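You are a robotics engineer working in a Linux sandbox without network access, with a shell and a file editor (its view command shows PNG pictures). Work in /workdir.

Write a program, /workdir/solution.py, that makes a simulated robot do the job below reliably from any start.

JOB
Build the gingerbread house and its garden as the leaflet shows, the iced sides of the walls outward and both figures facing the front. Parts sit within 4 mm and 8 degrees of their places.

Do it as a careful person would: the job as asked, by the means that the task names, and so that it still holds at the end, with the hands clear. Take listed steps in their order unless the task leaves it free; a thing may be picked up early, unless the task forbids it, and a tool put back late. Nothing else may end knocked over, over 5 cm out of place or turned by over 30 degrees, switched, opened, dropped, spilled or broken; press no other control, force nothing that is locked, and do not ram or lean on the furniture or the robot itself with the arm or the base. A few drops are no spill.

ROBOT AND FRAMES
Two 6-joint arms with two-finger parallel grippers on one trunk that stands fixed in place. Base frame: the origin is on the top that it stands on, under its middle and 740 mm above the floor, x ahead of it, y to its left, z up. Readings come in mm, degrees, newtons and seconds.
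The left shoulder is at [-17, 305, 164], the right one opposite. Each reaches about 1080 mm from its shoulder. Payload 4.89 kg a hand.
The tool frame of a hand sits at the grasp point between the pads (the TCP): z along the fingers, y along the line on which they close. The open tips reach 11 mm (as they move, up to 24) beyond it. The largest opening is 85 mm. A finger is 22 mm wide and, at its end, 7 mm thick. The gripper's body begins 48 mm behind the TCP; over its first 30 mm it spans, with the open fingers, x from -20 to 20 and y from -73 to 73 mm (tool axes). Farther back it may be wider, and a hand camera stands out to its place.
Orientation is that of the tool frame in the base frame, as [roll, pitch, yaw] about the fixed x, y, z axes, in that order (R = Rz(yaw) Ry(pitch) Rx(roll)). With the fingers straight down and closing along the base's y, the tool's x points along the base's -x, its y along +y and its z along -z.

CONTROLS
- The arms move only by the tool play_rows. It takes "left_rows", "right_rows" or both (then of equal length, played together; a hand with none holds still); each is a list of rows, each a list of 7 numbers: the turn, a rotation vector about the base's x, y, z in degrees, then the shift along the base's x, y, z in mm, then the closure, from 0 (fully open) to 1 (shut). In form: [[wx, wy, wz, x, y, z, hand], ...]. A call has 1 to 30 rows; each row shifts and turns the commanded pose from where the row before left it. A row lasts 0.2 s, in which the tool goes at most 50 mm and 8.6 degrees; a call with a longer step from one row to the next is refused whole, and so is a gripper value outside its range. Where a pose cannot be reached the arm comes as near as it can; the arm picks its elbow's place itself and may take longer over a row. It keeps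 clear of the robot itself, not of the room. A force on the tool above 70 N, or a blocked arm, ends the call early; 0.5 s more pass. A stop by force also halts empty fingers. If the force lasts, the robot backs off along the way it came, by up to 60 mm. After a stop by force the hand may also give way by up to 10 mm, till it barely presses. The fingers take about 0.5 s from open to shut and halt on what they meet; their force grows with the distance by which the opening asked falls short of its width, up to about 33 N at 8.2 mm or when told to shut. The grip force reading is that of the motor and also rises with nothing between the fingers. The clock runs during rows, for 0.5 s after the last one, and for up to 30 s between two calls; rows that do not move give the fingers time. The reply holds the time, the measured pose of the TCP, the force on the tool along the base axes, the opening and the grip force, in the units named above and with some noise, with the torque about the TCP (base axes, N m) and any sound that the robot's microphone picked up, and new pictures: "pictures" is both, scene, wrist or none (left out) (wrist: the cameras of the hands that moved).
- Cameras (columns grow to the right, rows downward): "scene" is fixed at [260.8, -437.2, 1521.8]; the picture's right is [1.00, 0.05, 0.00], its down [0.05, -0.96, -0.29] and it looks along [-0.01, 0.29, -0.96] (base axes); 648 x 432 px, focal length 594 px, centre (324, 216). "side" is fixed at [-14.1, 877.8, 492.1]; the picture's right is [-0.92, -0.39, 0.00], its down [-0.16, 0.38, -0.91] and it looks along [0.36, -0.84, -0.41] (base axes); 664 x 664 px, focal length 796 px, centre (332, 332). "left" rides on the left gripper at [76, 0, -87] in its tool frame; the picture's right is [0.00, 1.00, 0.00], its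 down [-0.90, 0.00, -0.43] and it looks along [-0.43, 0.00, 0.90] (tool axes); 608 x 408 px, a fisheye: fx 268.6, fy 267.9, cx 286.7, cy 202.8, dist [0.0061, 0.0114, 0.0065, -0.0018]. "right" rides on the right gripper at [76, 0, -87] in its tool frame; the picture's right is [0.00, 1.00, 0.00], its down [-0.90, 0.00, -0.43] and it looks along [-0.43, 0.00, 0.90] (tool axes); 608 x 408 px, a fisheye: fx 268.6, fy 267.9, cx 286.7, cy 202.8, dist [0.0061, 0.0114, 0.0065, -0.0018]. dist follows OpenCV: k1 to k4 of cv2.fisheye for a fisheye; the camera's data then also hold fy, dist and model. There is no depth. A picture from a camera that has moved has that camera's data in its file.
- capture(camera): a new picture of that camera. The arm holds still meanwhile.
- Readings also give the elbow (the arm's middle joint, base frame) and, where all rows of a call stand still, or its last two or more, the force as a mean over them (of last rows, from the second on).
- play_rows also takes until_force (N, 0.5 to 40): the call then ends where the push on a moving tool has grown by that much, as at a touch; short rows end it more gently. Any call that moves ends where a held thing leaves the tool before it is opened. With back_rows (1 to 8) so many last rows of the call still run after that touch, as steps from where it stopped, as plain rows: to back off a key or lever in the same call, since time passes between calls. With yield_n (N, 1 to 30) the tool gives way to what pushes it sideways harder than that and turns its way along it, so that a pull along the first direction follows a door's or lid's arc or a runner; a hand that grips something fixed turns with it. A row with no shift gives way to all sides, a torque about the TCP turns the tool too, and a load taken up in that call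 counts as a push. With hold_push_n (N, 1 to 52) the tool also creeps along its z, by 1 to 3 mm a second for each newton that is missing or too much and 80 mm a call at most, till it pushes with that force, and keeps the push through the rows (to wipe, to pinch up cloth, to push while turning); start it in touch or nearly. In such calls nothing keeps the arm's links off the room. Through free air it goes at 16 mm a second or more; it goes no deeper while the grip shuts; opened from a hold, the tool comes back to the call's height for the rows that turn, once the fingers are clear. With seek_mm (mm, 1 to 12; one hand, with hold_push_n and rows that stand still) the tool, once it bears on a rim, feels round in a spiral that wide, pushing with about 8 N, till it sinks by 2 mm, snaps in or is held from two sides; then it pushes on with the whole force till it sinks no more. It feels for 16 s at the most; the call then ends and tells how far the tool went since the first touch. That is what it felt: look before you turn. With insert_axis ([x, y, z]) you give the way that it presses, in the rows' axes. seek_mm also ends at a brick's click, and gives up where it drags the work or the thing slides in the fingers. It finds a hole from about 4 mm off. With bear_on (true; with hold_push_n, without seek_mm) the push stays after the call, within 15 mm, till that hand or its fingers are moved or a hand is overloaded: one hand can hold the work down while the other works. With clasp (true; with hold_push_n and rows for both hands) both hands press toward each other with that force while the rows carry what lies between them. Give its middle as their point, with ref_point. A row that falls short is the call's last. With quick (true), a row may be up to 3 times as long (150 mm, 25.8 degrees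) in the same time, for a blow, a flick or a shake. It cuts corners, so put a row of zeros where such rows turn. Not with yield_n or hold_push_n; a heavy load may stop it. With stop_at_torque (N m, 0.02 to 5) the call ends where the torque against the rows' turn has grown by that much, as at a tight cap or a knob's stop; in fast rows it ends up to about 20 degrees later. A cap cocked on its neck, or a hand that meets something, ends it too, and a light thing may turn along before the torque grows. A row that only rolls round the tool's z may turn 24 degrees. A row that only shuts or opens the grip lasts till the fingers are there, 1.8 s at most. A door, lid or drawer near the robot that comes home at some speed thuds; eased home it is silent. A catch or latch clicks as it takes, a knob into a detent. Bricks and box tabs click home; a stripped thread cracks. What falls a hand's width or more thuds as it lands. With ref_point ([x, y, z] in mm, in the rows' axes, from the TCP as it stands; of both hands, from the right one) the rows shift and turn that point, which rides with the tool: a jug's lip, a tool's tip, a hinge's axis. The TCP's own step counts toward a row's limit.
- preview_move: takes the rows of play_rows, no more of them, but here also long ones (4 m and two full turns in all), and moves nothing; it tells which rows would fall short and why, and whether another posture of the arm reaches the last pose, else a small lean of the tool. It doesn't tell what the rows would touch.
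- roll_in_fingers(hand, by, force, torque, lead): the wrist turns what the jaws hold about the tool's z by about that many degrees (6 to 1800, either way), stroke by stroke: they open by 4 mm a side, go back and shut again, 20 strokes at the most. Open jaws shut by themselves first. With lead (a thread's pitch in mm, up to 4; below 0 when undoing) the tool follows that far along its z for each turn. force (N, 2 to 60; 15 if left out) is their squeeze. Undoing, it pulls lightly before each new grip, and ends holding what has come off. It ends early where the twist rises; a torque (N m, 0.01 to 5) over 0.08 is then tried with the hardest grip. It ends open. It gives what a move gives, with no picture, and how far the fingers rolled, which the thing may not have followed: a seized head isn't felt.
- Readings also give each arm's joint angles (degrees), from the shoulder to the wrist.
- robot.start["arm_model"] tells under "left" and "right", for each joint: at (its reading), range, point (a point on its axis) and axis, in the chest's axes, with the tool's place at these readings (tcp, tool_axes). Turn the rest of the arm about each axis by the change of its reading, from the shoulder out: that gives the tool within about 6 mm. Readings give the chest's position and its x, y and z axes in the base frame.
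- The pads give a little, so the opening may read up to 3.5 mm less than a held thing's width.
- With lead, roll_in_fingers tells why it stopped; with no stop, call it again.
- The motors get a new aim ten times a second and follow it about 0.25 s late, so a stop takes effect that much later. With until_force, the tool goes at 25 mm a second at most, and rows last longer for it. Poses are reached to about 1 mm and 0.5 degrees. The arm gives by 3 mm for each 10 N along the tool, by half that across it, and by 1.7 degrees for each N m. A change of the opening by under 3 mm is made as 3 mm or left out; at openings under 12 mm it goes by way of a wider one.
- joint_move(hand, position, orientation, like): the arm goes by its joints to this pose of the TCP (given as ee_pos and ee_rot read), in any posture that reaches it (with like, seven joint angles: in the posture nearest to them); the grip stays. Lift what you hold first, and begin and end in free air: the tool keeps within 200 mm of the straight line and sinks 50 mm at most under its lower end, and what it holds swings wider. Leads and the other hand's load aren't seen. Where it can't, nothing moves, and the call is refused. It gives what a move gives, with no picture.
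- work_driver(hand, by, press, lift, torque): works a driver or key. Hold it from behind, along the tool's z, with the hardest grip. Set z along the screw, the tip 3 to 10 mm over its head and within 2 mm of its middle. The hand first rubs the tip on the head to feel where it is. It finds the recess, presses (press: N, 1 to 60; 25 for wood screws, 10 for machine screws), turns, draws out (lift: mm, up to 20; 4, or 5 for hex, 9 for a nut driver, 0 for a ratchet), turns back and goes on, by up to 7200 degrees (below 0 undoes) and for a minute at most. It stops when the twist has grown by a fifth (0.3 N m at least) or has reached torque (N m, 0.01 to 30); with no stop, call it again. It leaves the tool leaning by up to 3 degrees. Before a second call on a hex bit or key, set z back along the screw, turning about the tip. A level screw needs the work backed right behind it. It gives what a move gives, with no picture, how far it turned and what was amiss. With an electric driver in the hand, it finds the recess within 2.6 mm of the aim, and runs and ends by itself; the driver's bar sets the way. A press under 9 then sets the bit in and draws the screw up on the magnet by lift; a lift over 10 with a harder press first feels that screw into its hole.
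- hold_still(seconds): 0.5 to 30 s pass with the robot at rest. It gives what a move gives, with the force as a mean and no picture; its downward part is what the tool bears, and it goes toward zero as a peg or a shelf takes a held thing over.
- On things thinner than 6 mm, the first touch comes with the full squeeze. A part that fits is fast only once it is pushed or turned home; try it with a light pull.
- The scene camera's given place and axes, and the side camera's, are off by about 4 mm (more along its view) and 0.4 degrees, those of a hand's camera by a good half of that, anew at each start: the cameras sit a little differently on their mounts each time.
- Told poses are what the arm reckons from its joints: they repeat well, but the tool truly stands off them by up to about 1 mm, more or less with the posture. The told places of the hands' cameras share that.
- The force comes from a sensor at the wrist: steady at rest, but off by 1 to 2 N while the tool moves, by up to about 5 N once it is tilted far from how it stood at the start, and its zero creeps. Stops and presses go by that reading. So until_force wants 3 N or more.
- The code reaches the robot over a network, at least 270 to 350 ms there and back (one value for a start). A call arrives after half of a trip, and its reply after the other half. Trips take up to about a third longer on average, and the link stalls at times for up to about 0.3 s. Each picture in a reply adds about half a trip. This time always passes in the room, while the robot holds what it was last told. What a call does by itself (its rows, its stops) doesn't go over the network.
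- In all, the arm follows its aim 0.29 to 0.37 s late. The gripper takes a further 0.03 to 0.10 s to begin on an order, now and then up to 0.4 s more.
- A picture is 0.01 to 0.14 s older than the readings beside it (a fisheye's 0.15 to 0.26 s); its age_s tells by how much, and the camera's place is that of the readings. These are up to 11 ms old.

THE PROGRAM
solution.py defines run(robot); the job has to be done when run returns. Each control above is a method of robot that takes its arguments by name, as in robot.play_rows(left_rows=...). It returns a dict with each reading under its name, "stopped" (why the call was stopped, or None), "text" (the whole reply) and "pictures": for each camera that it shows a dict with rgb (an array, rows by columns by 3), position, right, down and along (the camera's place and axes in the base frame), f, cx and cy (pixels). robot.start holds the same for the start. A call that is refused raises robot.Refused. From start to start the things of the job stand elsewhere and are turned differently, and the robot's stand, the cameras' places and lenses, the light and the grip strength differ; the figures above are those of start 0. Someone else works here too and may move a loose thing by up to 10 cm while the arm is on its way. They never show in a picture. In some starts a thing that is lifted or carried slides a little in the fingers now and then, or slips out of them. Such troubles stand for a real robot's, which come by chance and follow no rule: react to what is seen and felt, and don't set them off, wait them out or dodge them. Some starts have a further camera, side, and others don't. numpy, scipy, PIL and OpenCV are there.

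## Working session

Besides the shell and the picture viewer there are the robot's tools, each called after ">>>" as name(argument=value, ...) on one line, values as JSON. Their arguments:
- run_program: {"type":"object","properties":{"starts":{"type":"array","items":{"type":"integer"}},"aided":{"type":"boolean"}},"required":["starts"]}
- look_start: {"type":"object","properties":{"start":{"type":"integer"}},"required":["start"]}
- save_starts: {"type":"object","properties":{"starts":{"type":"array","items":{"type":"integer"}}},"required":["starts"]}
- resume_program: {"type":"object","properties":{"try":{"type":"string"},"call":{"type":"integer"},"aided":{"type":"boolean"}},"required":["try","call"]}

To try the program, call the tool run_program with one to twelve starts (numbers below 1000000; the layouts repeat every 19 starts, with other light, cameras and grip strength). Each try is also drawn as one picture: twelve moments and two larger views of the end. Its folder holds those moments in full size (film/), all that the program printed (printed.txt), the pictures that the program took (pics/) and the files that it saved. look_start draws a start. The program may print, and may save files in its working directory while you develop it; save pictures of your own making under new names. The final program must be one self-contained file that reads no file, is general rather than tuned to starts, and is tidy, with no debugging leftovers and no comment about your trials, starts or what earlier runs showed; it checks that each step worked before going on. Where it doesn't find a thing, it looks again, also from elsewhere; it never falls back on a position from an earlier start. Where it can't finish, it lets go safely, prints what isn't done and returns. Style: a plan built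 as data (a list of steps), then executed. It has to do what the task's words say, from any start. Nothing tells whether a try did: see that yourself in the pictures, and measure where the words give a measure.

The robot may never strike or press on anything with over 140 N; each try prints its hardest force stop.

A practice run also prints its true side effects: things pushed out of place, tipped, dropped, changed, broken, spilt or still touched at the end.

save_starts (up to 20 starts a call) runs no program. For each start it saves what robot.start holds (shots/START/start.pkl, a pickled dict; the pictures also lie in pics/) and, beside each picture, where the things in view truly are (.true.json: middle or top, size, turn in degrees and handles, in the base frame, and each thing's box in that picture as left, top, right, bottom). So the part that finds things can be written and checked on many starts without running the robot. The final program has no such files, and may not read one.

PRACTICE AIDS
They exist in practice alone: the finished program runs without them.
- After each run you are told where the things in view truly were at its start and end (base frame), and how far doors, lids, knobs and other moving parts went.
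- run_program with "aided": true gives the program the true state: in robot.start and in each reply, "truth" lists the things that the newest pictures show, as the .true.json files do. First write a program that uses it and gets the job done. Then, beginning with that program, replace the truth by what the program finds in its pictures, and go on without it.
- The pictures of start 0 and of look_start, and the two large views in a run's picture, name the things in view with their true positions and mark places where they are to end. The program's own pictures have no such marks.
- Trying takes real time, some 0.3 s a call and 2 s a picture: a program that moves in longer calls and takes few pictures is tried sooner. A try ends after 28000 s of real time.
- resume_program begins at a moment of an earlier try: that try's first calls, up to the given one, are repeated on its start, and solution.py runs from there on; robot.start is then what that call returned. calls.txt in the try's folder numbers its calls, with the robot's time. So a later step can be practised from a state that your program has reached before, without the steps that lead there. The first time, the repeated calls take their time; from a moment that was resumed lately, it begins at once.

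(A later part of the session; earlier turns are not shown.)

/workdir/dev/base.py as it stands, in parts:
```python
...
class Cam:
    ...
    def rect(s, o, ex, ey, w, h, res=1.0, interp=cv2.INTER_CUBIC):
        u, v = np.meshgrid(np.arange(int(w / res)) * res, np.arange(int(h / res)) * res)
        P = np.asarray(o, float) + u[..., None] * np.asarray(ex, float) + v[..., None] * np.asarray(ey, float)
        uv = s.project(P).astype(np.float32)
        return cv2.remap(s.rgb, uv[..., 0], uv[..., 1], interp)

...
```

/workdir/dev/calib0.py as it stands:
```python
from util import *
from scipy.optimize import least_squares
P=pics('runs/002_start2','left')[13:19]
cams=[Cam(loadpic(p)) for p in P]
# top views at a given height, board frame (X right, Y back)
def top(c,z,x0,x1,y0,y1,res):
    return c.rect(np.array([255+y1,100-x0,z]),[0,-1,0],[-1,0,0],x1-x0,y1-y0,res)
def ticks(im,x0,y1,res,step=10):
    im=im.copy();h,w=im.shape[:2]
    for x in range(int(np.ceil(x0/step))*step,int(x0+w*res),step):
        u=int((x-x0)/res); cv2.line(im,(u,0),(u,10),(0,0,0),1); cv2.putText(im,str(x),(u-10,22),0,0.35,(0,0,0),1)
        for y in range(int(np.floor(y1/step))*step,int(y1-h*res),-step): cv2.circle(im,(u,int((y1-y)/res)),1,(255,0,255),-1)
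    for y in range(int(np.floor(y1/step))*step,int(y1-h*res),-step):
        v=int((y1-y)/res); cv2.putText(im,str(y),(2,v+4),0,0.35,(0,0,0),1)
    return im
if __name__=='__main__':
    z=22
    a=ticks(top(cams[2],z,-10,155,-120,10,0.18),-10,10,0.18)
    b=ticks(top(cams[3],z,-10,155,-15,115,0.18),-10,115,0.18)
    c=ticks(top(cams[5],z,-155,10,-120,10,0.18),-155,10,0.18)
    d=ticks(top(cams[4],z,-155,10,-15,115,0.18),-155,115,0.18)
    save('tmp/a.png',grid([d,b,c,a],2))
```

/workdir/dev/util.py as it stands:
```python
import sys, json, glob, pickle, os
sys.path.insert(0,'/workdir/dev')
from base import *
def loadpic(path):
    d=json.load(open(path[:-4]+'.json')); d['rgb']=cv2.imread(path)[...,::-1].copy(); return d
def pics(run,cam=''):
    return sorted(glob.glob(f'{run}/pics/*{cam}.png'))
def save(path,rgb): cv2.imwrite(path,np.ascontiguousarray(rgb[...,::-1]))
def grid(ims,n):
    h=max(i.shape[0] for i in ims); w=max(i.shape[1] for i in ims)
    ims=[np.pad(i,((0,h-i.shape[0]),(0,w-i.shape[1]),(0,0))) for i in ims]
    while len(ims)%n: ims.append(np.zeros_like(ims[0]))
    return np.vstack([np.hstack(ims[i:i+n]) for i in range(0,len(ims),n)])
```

>>> run_program(starts=[17], aided=true)

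```text
start 17: the program ran to its end; ended at 360 s after 192 calls; force stops 0; side effects: none; picture: runs/003_start17/film.png
truly, at the start (base frame, mm): iced house board middle [305.0, 150.0, 13.0], turned -92.0 degrees; gingerbread gable middle [405.0, 389.0, 60.0], turned -93.0 degrees; gingerbread gable middle [397.0, -93.0, 60.0], turned -90.0 degrees; gingerbread wall middle [358.0, 369.0, 36.0], turned -93.0 degrees; gingerbread wall middle [351.0, -71.0, 36.0], turned -90.0 degrees; forked tree half middle [362.0, 453.0, 38.0], turned -93.0 degrees; forked tree half middle [351.0, -155.0, 38.0], turned -90.0 degrees; pointed tree half middle [411.0, 500.0, 46.0], turned -93.0 degrees; pointed tree half middle [397.0, -205.0, 46.0], turned -90.0 degrees; gingerbread man middle [365.0, 515.0, 40.0], turned -93.0 degrees; snowman biscuit middle [351.0, -217.0, 41.0], turned -90.0 degrees; biscuit fence middle [261.0, 504.0, 26.0], turned -93.0 degrees; biscuit fence middle [247.0, -201.0, 26.0], turned -90.0 degrees; gingerbread roof panel middle [251.0, 392.0, 20.0], turned -93.0 degrees; lollipop middle [153.0, 510.0, 7.0], turned -148.0 degrees; gingerbread roof panel middle [243.0, -89.0, 20.0], turned -90.0 degrees
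truly, at the end (base frame, mm): iced house board middle [305.0, 150.0, 13.0], turned -92.0 degrees; gingerbread gable middle [405.0, 389.0, 60.0], turned -93.0 degrees; gingerbread gable middle [406.0, -94.0, 60.0], turned -90.0 degrees; gingerbread wall middle [358.0, 369.0, 36.0], turned -93.0 degrees; gingerbread wall middle [350.0, -71.0, 36.0], turned -90.0 degrees; forked tree half middle [362.0, 453.0, 38.0], turned -93.0 degrees; forked tree half middle [351.0, -155.0, 38.0], turned -90.0 degrees; pointed tree half middle [411.0, 500.0, 46.0], turned -93.0 degrees; pointed tree half middle [397.0, -205.0, 46.0], turned -90.0 degrees; gingerbread man middle [365.0, 515.0, 40.0], turned -93.0 degrees; snowman biscuit middle [351.0, -216.0, 41.0], turned -90.0 degrees; biscuit fence middle [261.0, 504.0, 26.0], turned -93.0 degrees; biscuit fence middle [247.0, -201.0, 26.0], turned -90.0 degrees; gingerbread roof panel middle [251.0, 392.0, 20.0], turned -93.0 degrees; lollipop middle [153.0, 510.0, 7.0], turned -148.0 degrees; gingerbread roof panel middle [243.0, -89.0, 20.0], turned -90.0 degrees
  0.29489748  0.6457671 ]
[ 51.81340589  18.80309481 103.69296439 130.38660479  83.83721782
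 142.238843  ]
[51.7, 18.7, 0.0, 103.8, 130.4, 83.6, 142.2] [ 0.40251866 -0.36918417  0.57793635]
[ 64.97777989  28.65070536  85.19204281 108.61210743 104.07812219
 110.62408392]
[60.1, 24.8, 0.0, 91.4, 115.3, 96.1, 121.8] [-0.01789228  0.32941132  0.16430577]
[ 54.0674869   21.94975342  95.91124223 117.86099565  90.
 -85.9325131 ]
[54.0, 22.0, 0.0, 95.8, 117.7, 89.9, -85.8] [-0.22189813 -0.59553496 -0.04422049]
0 85.3 0.0
0.5 42.4 0.1
0.7 25.1 0.1
0.9 8.9 0.1
1.0 0.0 24.1
gable 5.9 [0.2 0.2 0.7] 27.8
[341.3 -31.3 242.3] [37.8, -2.2, 0.0, 107.6, 105.1, 89.8, 175.3] 5.7 [-0.1  0.1 -0.2]
STOPPED stopped in row 6 (right hand): the force on the tool changed by as much as was asked; the commanded pose now lies on the row's line, as far along as the tool got
put [ 0.1 -0.2  0.5] [0.1 0.4 1.4]
wall 5.9 [0.5 0.  1.1] 28.5
[341.  -30.6 217.9] [37.9, -1.3, 0.0, 110.5, 109.2, 89.7, 175.3] 5.9 [0.1 0.  0.1]
STOPPED stopped in row 6 (right hand): the force on the tool changed by as much as was asked; the commanded pose now lies on the row's line, as far along as the tool got
put [ 0.1  0.  -0.4] [ 0.4 -0.2  0.9]
pointed 5.1 [-0.1  0.1  0.9] 28.5
[339.4 -31.2 227.7] [37.9, -2.0, 0.0, 109.7, 107.9, 89.8, 175.2] 5.1 [0.2 0.  0.5]
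STOPPED stopped in row 6 (right hand): the force on the tool changed by as much as was asked; the commanded pose now lies on the row's line, as far along as the tool got
put [1.4 0.4 3.9] [ 0.  -0.3  1.6]
forked 5.7 [-0.1 -0.2  0.7] 28.6
[340.3 -30.9 220.5] [37.9, -1.5, 0.0, 110.4, 109.0, 89.8, 175.4] 5.7 [-0.1  0.3  0.4]
STOPPED stopped in row 6 (right hand): the force on the tool changed by as much as was asked; the commanded pose now lies on the row's line, as far along as the tool got
put [ 0.1  0.3 -0.3] [0.  0.  1.5]
snowman 5.9 [-0.1 -0.1  0.9] 28.7
[341.1 -30.3 223.3] [37.9, -1.6, 0.0, 110.0, 108.7, 89.9, 175.5] 5.9 [-0.4  0.   0.2]
STOPPED stopped in row 6 (right hand): the force on the tool changed by as much as was asked; the commanded pose now lies on the row's line, as far along as the tool got
put [0.2 0.3 0.1] [-0.4  0.2  1.1]
fence 6.5 [-0.1  0.   0.6] 28.5
[340.8 -30.8 208.7] [37.9, -1.0, 0.0, 111.7, 111.1, 89.9, 175.2] 6.5 [0.  0.  0.3]
STOPPED stopped in row 6 (right hand): the force on the tool changed by as much as was asked; the commanded pose now lies on the row's line, as far along as the tool got
put [0.6 0.4 0.2] [-0.3  0.1  1.3]
```

```bash
cd /workdir; head -30 runs/003_start17/printed.txt; python3 -c "
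import sys; sys.path.insert(0,'dev')
from util import *
run='runs/003_start17'
log=json.load(open(run+'/log.json')); P=pics(run)[4:]
print(len(log),len(P))
print([(i,l['tag'],l['cam']) for i,l in enumerate(log)])
save('tmp/a.png',grid([loadpic(P[i])['rgb'] for i in (10,11,12,13,14,15,19,20,21)],3))
save('tmp/b.png',grid([loadpic(P[i])['rgb'] for i in (25,26,27,28,29,30,32,33,34)],3))
"
```

```text
[ 21.56840905  -7.3186657  123.23225641 101.92118585  84.5403375
  20.89791433]
[21.6, -7.2, 0.0, 123.2, 102.0, 84.5, 20.9] [0.1248959  0.08622479 0.18452907]
[ 19.38148904 -17.29858733 139.03040174 125.08067161  80.57203199
 109.65771621]
[19.2, -17.2, 0.0, 138.8, 124.7, 80.4, 109.6] [-0.23491415  0.28784263 -0.16316429]
[ 32.08569193  -8.10259266 129.80243322 116.34897942  98.4603073
 -57.51824772]
[31.8, -8.2, 0.0, 129.9, 116.2, 98.1, -57.9] [-0.22593429  0.13517105 -0.49728435]
[ 45.93292267  -8.33276314 131.54036336 122.95763698 104.99796493
  90.96582649]
[46.1, -8.3, 0.0, 131.4, 122.7, 105.3, 91.5] [0.12922644 0.47185433 0.16115869]
[  25.90904126  -13.03610538  134.23274973  121.19664435   90.
 -114.09095874]
[26.0, -13.0, 0.0, 134.1, 121.0, 89.9, -114.3] [ 0.03051386 -0.30200828  0.15241695]
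[ 48.96037779  24.43553683  87.04685798 101.50443963  78.74267305
  47.97452225]
[49.1, 24.3, 0.0, 87.2, 101.7, 78.8, 48.1] [-0.64050721  0.32398302  0.42984991]
[ 56.44241235  26.37183836  87.84335382 105.85604429  95.50820771
 -33.15475575]
[56.4, 26.5, 0.0, 87.5, 105.5, 95.4, -33.2] [-0.10107767  0.29489748  0.6457671 ]
[ 51.81340589  18.80309481 103.69296439 130.38660479  83.83721782
 142.238843  ]
[51.7, 18.7, 0.0, 103.8, 130.4, 83.6, 142.2] [ 0.40251866 -0.36918417  0.57793635]
[ 64.97777989  28.65070536  85.19204281 108.61210743 104.07812219
 110.62408392]
[60.1, 24.8, 0.0, 91.4, 115.3, 96.1, 121.8] [-0.01789228  0.32941132  0.16430577]
[ 54.0674869   21.94975342  95.91124223 117.86099565  90.
 -85.9325131 ]
[54.0, 22.0, 0.0, 95.8, 117.7, 89.9, -85.8] [-0.22189813 -0.59553496 -0.04422049]
67 67
[(0, 'board', 'left'), (1, 'board', 'left'), (2, 'board', 'left'), (3, 'board', 'left'), (4, 'board', 'left'), (5, 'board', 'right'), (6, 'board', 'right'), (7, 'board', 'right'), (8, 'board', 'right'), (9, 'board', 'right'), (10, 'gripper', 'left'), (11, 'gripper', 'left'), (12, 'gripper', 'right'), (13, 'gripper', 'left'), (14, 'gripper', 'left'), (15, 'gripper', 'right'), (16, 'gripper', 'left'), (17, 'gripper', 'left'), (18, 'gripper', 'right'), (19, 'gripper', 'left'), (20, 'gripper', 'left'), (21, 'gripper', 'right'), (22, 'gripper', 'left'), (23, 'gripper', 'left'), (24, 'gripper', 'right'), (25, 'gable above', 'right'), (26, 'gable gripped', 'right'), (27, 'gable lifted', 'right'), (28, 'gable back', 'left'), (29, 'gable slant', 'left'), (30, 'gable held', 'right'), (31, 'gable front', 'left'), (32, 'wall above', 'right'), (33, 'wall gripped', 'right'), (34, 'wall lifted', 'right'), (35, 'wall back', 'left'), (36, 'wall slant', 'left'), (37, 'wall held', 'right'), (38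, 'wall front', 'left'), (39, 'pointed above', 'right'), (40, 'pointed gripped', 'right'), (41, 'pointed lifted', 'right'), (42, 'pointed back', 'left'), (43, 'pointed slant', 'left'), (44, 'pointed held', 'right'), (45, 'pointed front', 'left'), (46, 'forked above', 'right'), (47, 'forked gripped', 'right'), (48, 'forked lifted', 'right'), (49, 'forked back', 'left'), (50, 'forked slant', 'left'), (51, 'forked held', 'right'), (52, 'forked front', 'left'), (53, 'snowman above', 'right'), (54, 'snowman gripped', 'right'), (55, 'snowman lifted', 'right'), (56, 'snowman back', 'left'), (57, 'snowman slant', 'left'), (58, 'snowman held', 'right'), (59, 'snowman front', 'left'), (60, 'fence above', 'right'), (61, 'fence gripped', 'right'), (62, 'fence lifted', 'right'), (63, 'fence back', 'left'), (64, 'fence slant', 'left'), (65, 'fence held', 'right'), (66, 'fence front', 'left')]
```

View /workdir/tmp/a.png

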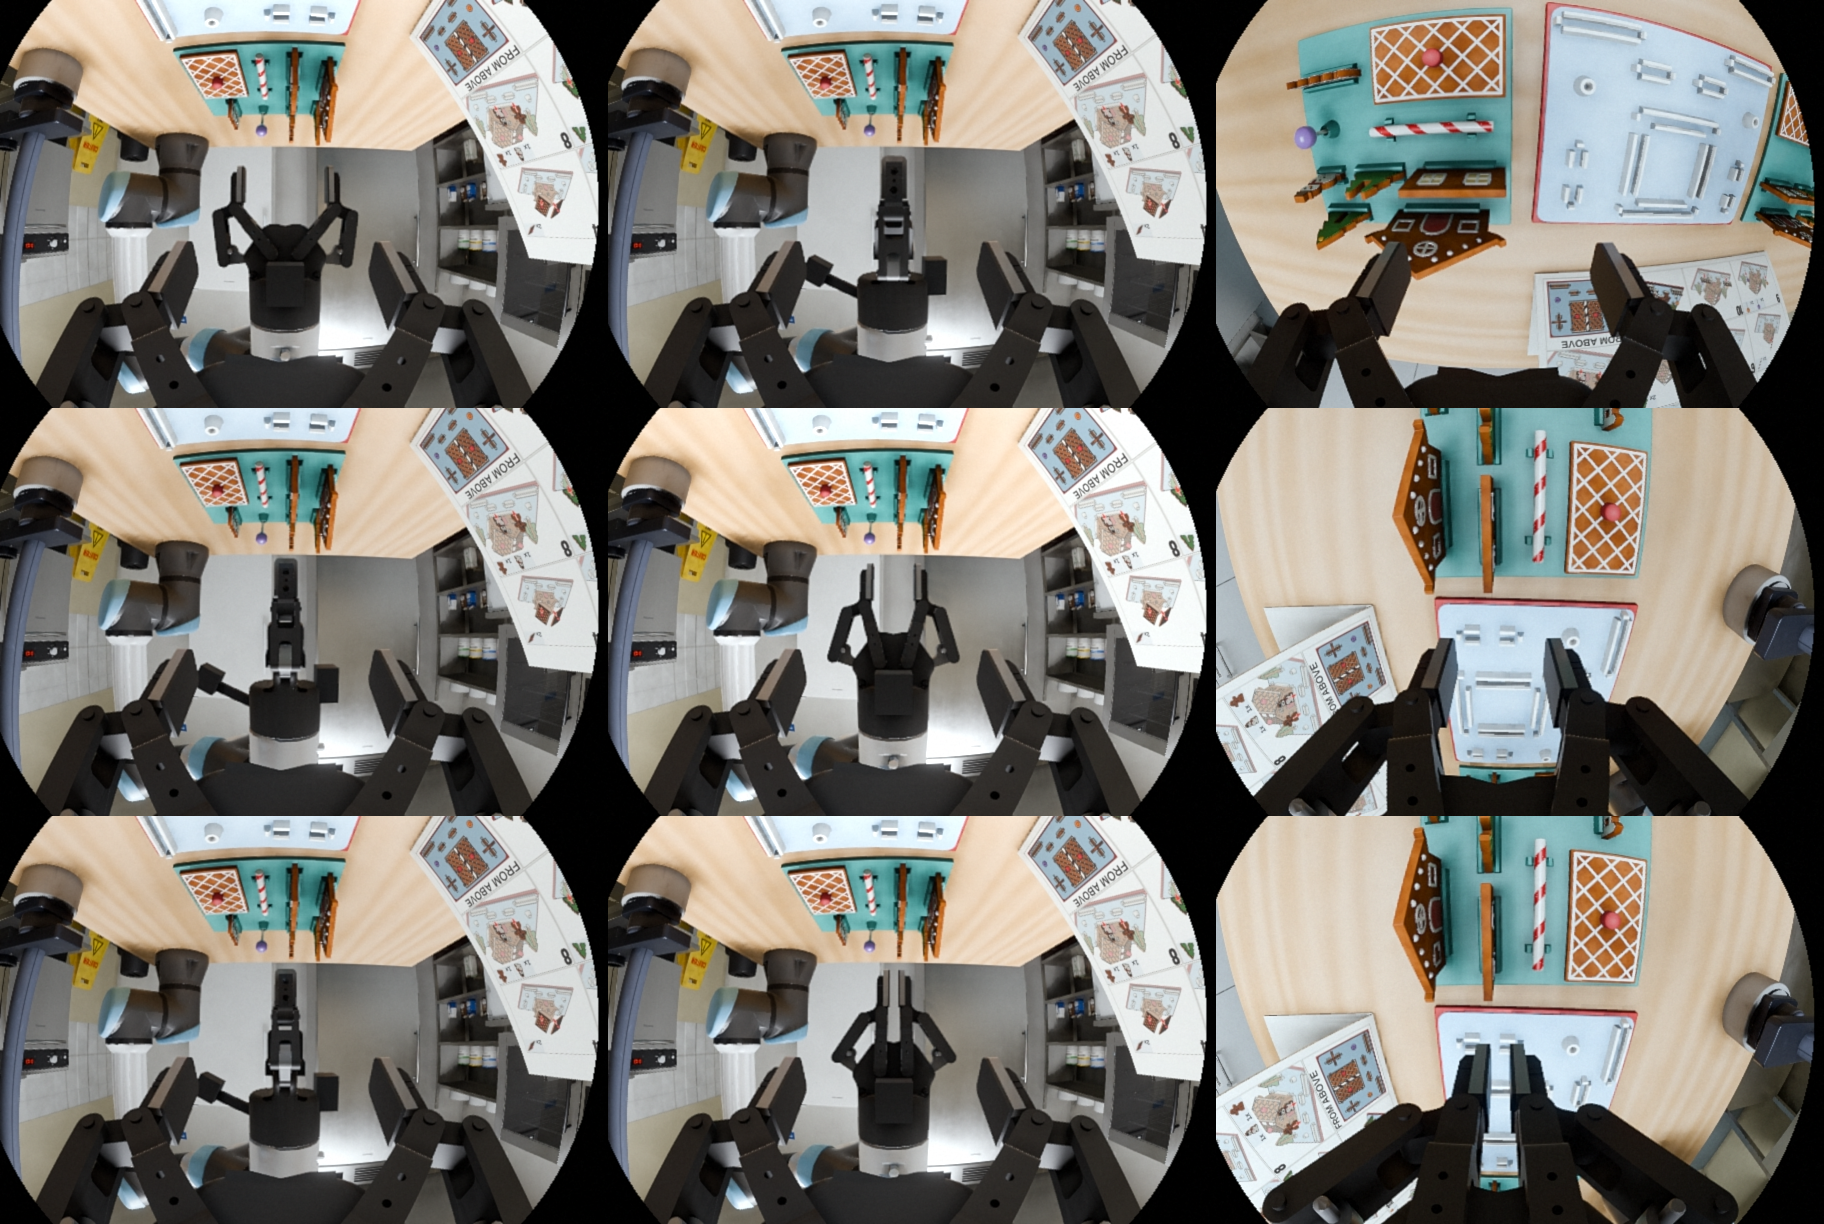

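View /workdir/tmp/b.png

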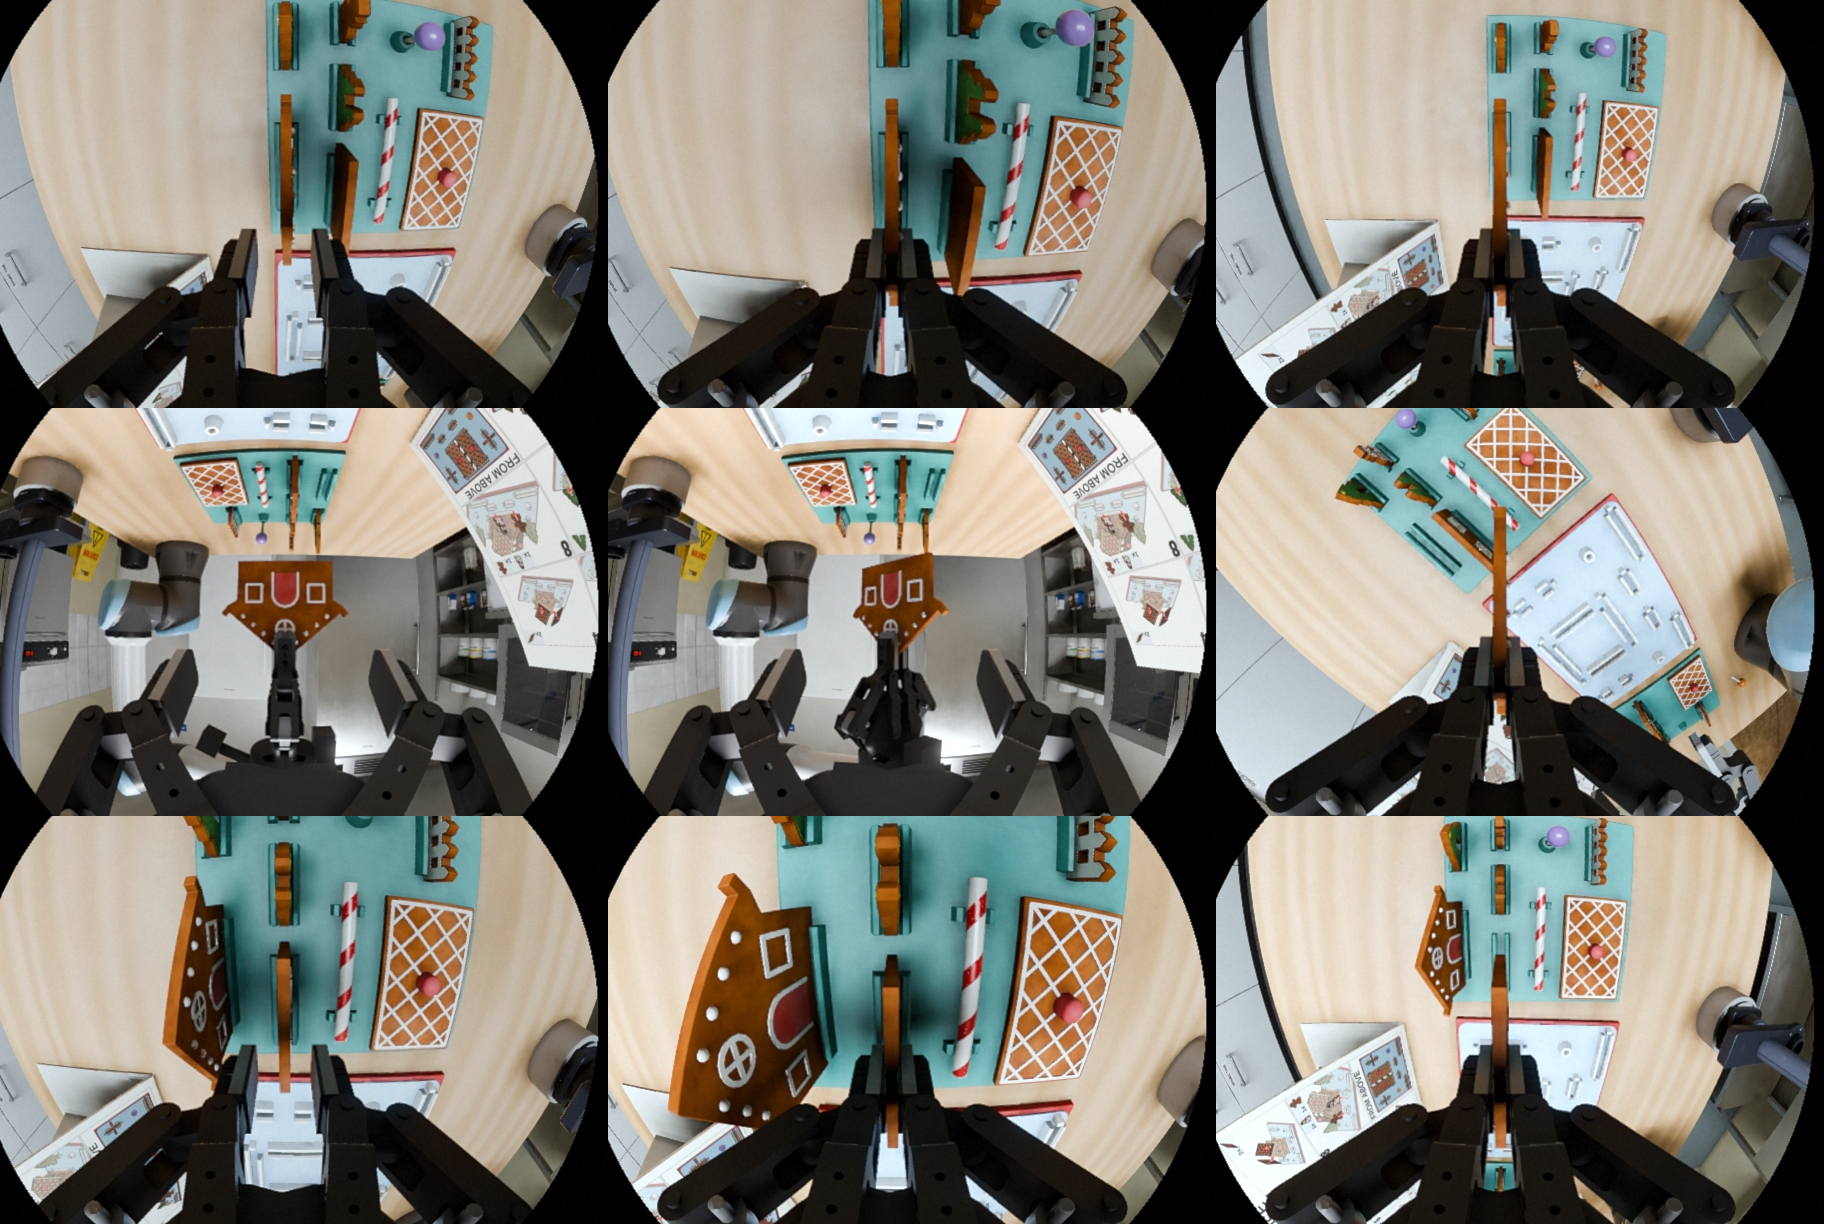

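```bash
cd /workdir; cat > dev/t1.py <<'EOF'
from util import *
from calib0 import ticks
run='runs/003_start17'
log=json.load(open(run+'/log.json')); P=pics(run)[4:]
out=[]
for i in (28,35,42,49,56,63):
    c=Cam(loadpic(P[i])); p=np.array(log[i]['R'][0]); R=np.array(log[i]['R'][1])
    top={28:110,35:52,42:82,49:56,56:62,63:32}[i]
    o=p+R@np.array([70,3.5,top-115])
    out.append(ticks(c.rect(o,-R[:,0],R[:,2],140,125,0.22),-70,115,0.22))
save('tmp/a.png',grid(out,3))
save('tmp/b.png',grid([cv2.resize(loadpic(P[i])['rgb'][0:200,140:440],None,fx=2,fy=2,interpolation=cv2.INTER_CUBIC) for i in (28,31,35,38,42,49)],3))
EOF
python3 dev/t1.py
```

```text
(no output)
```

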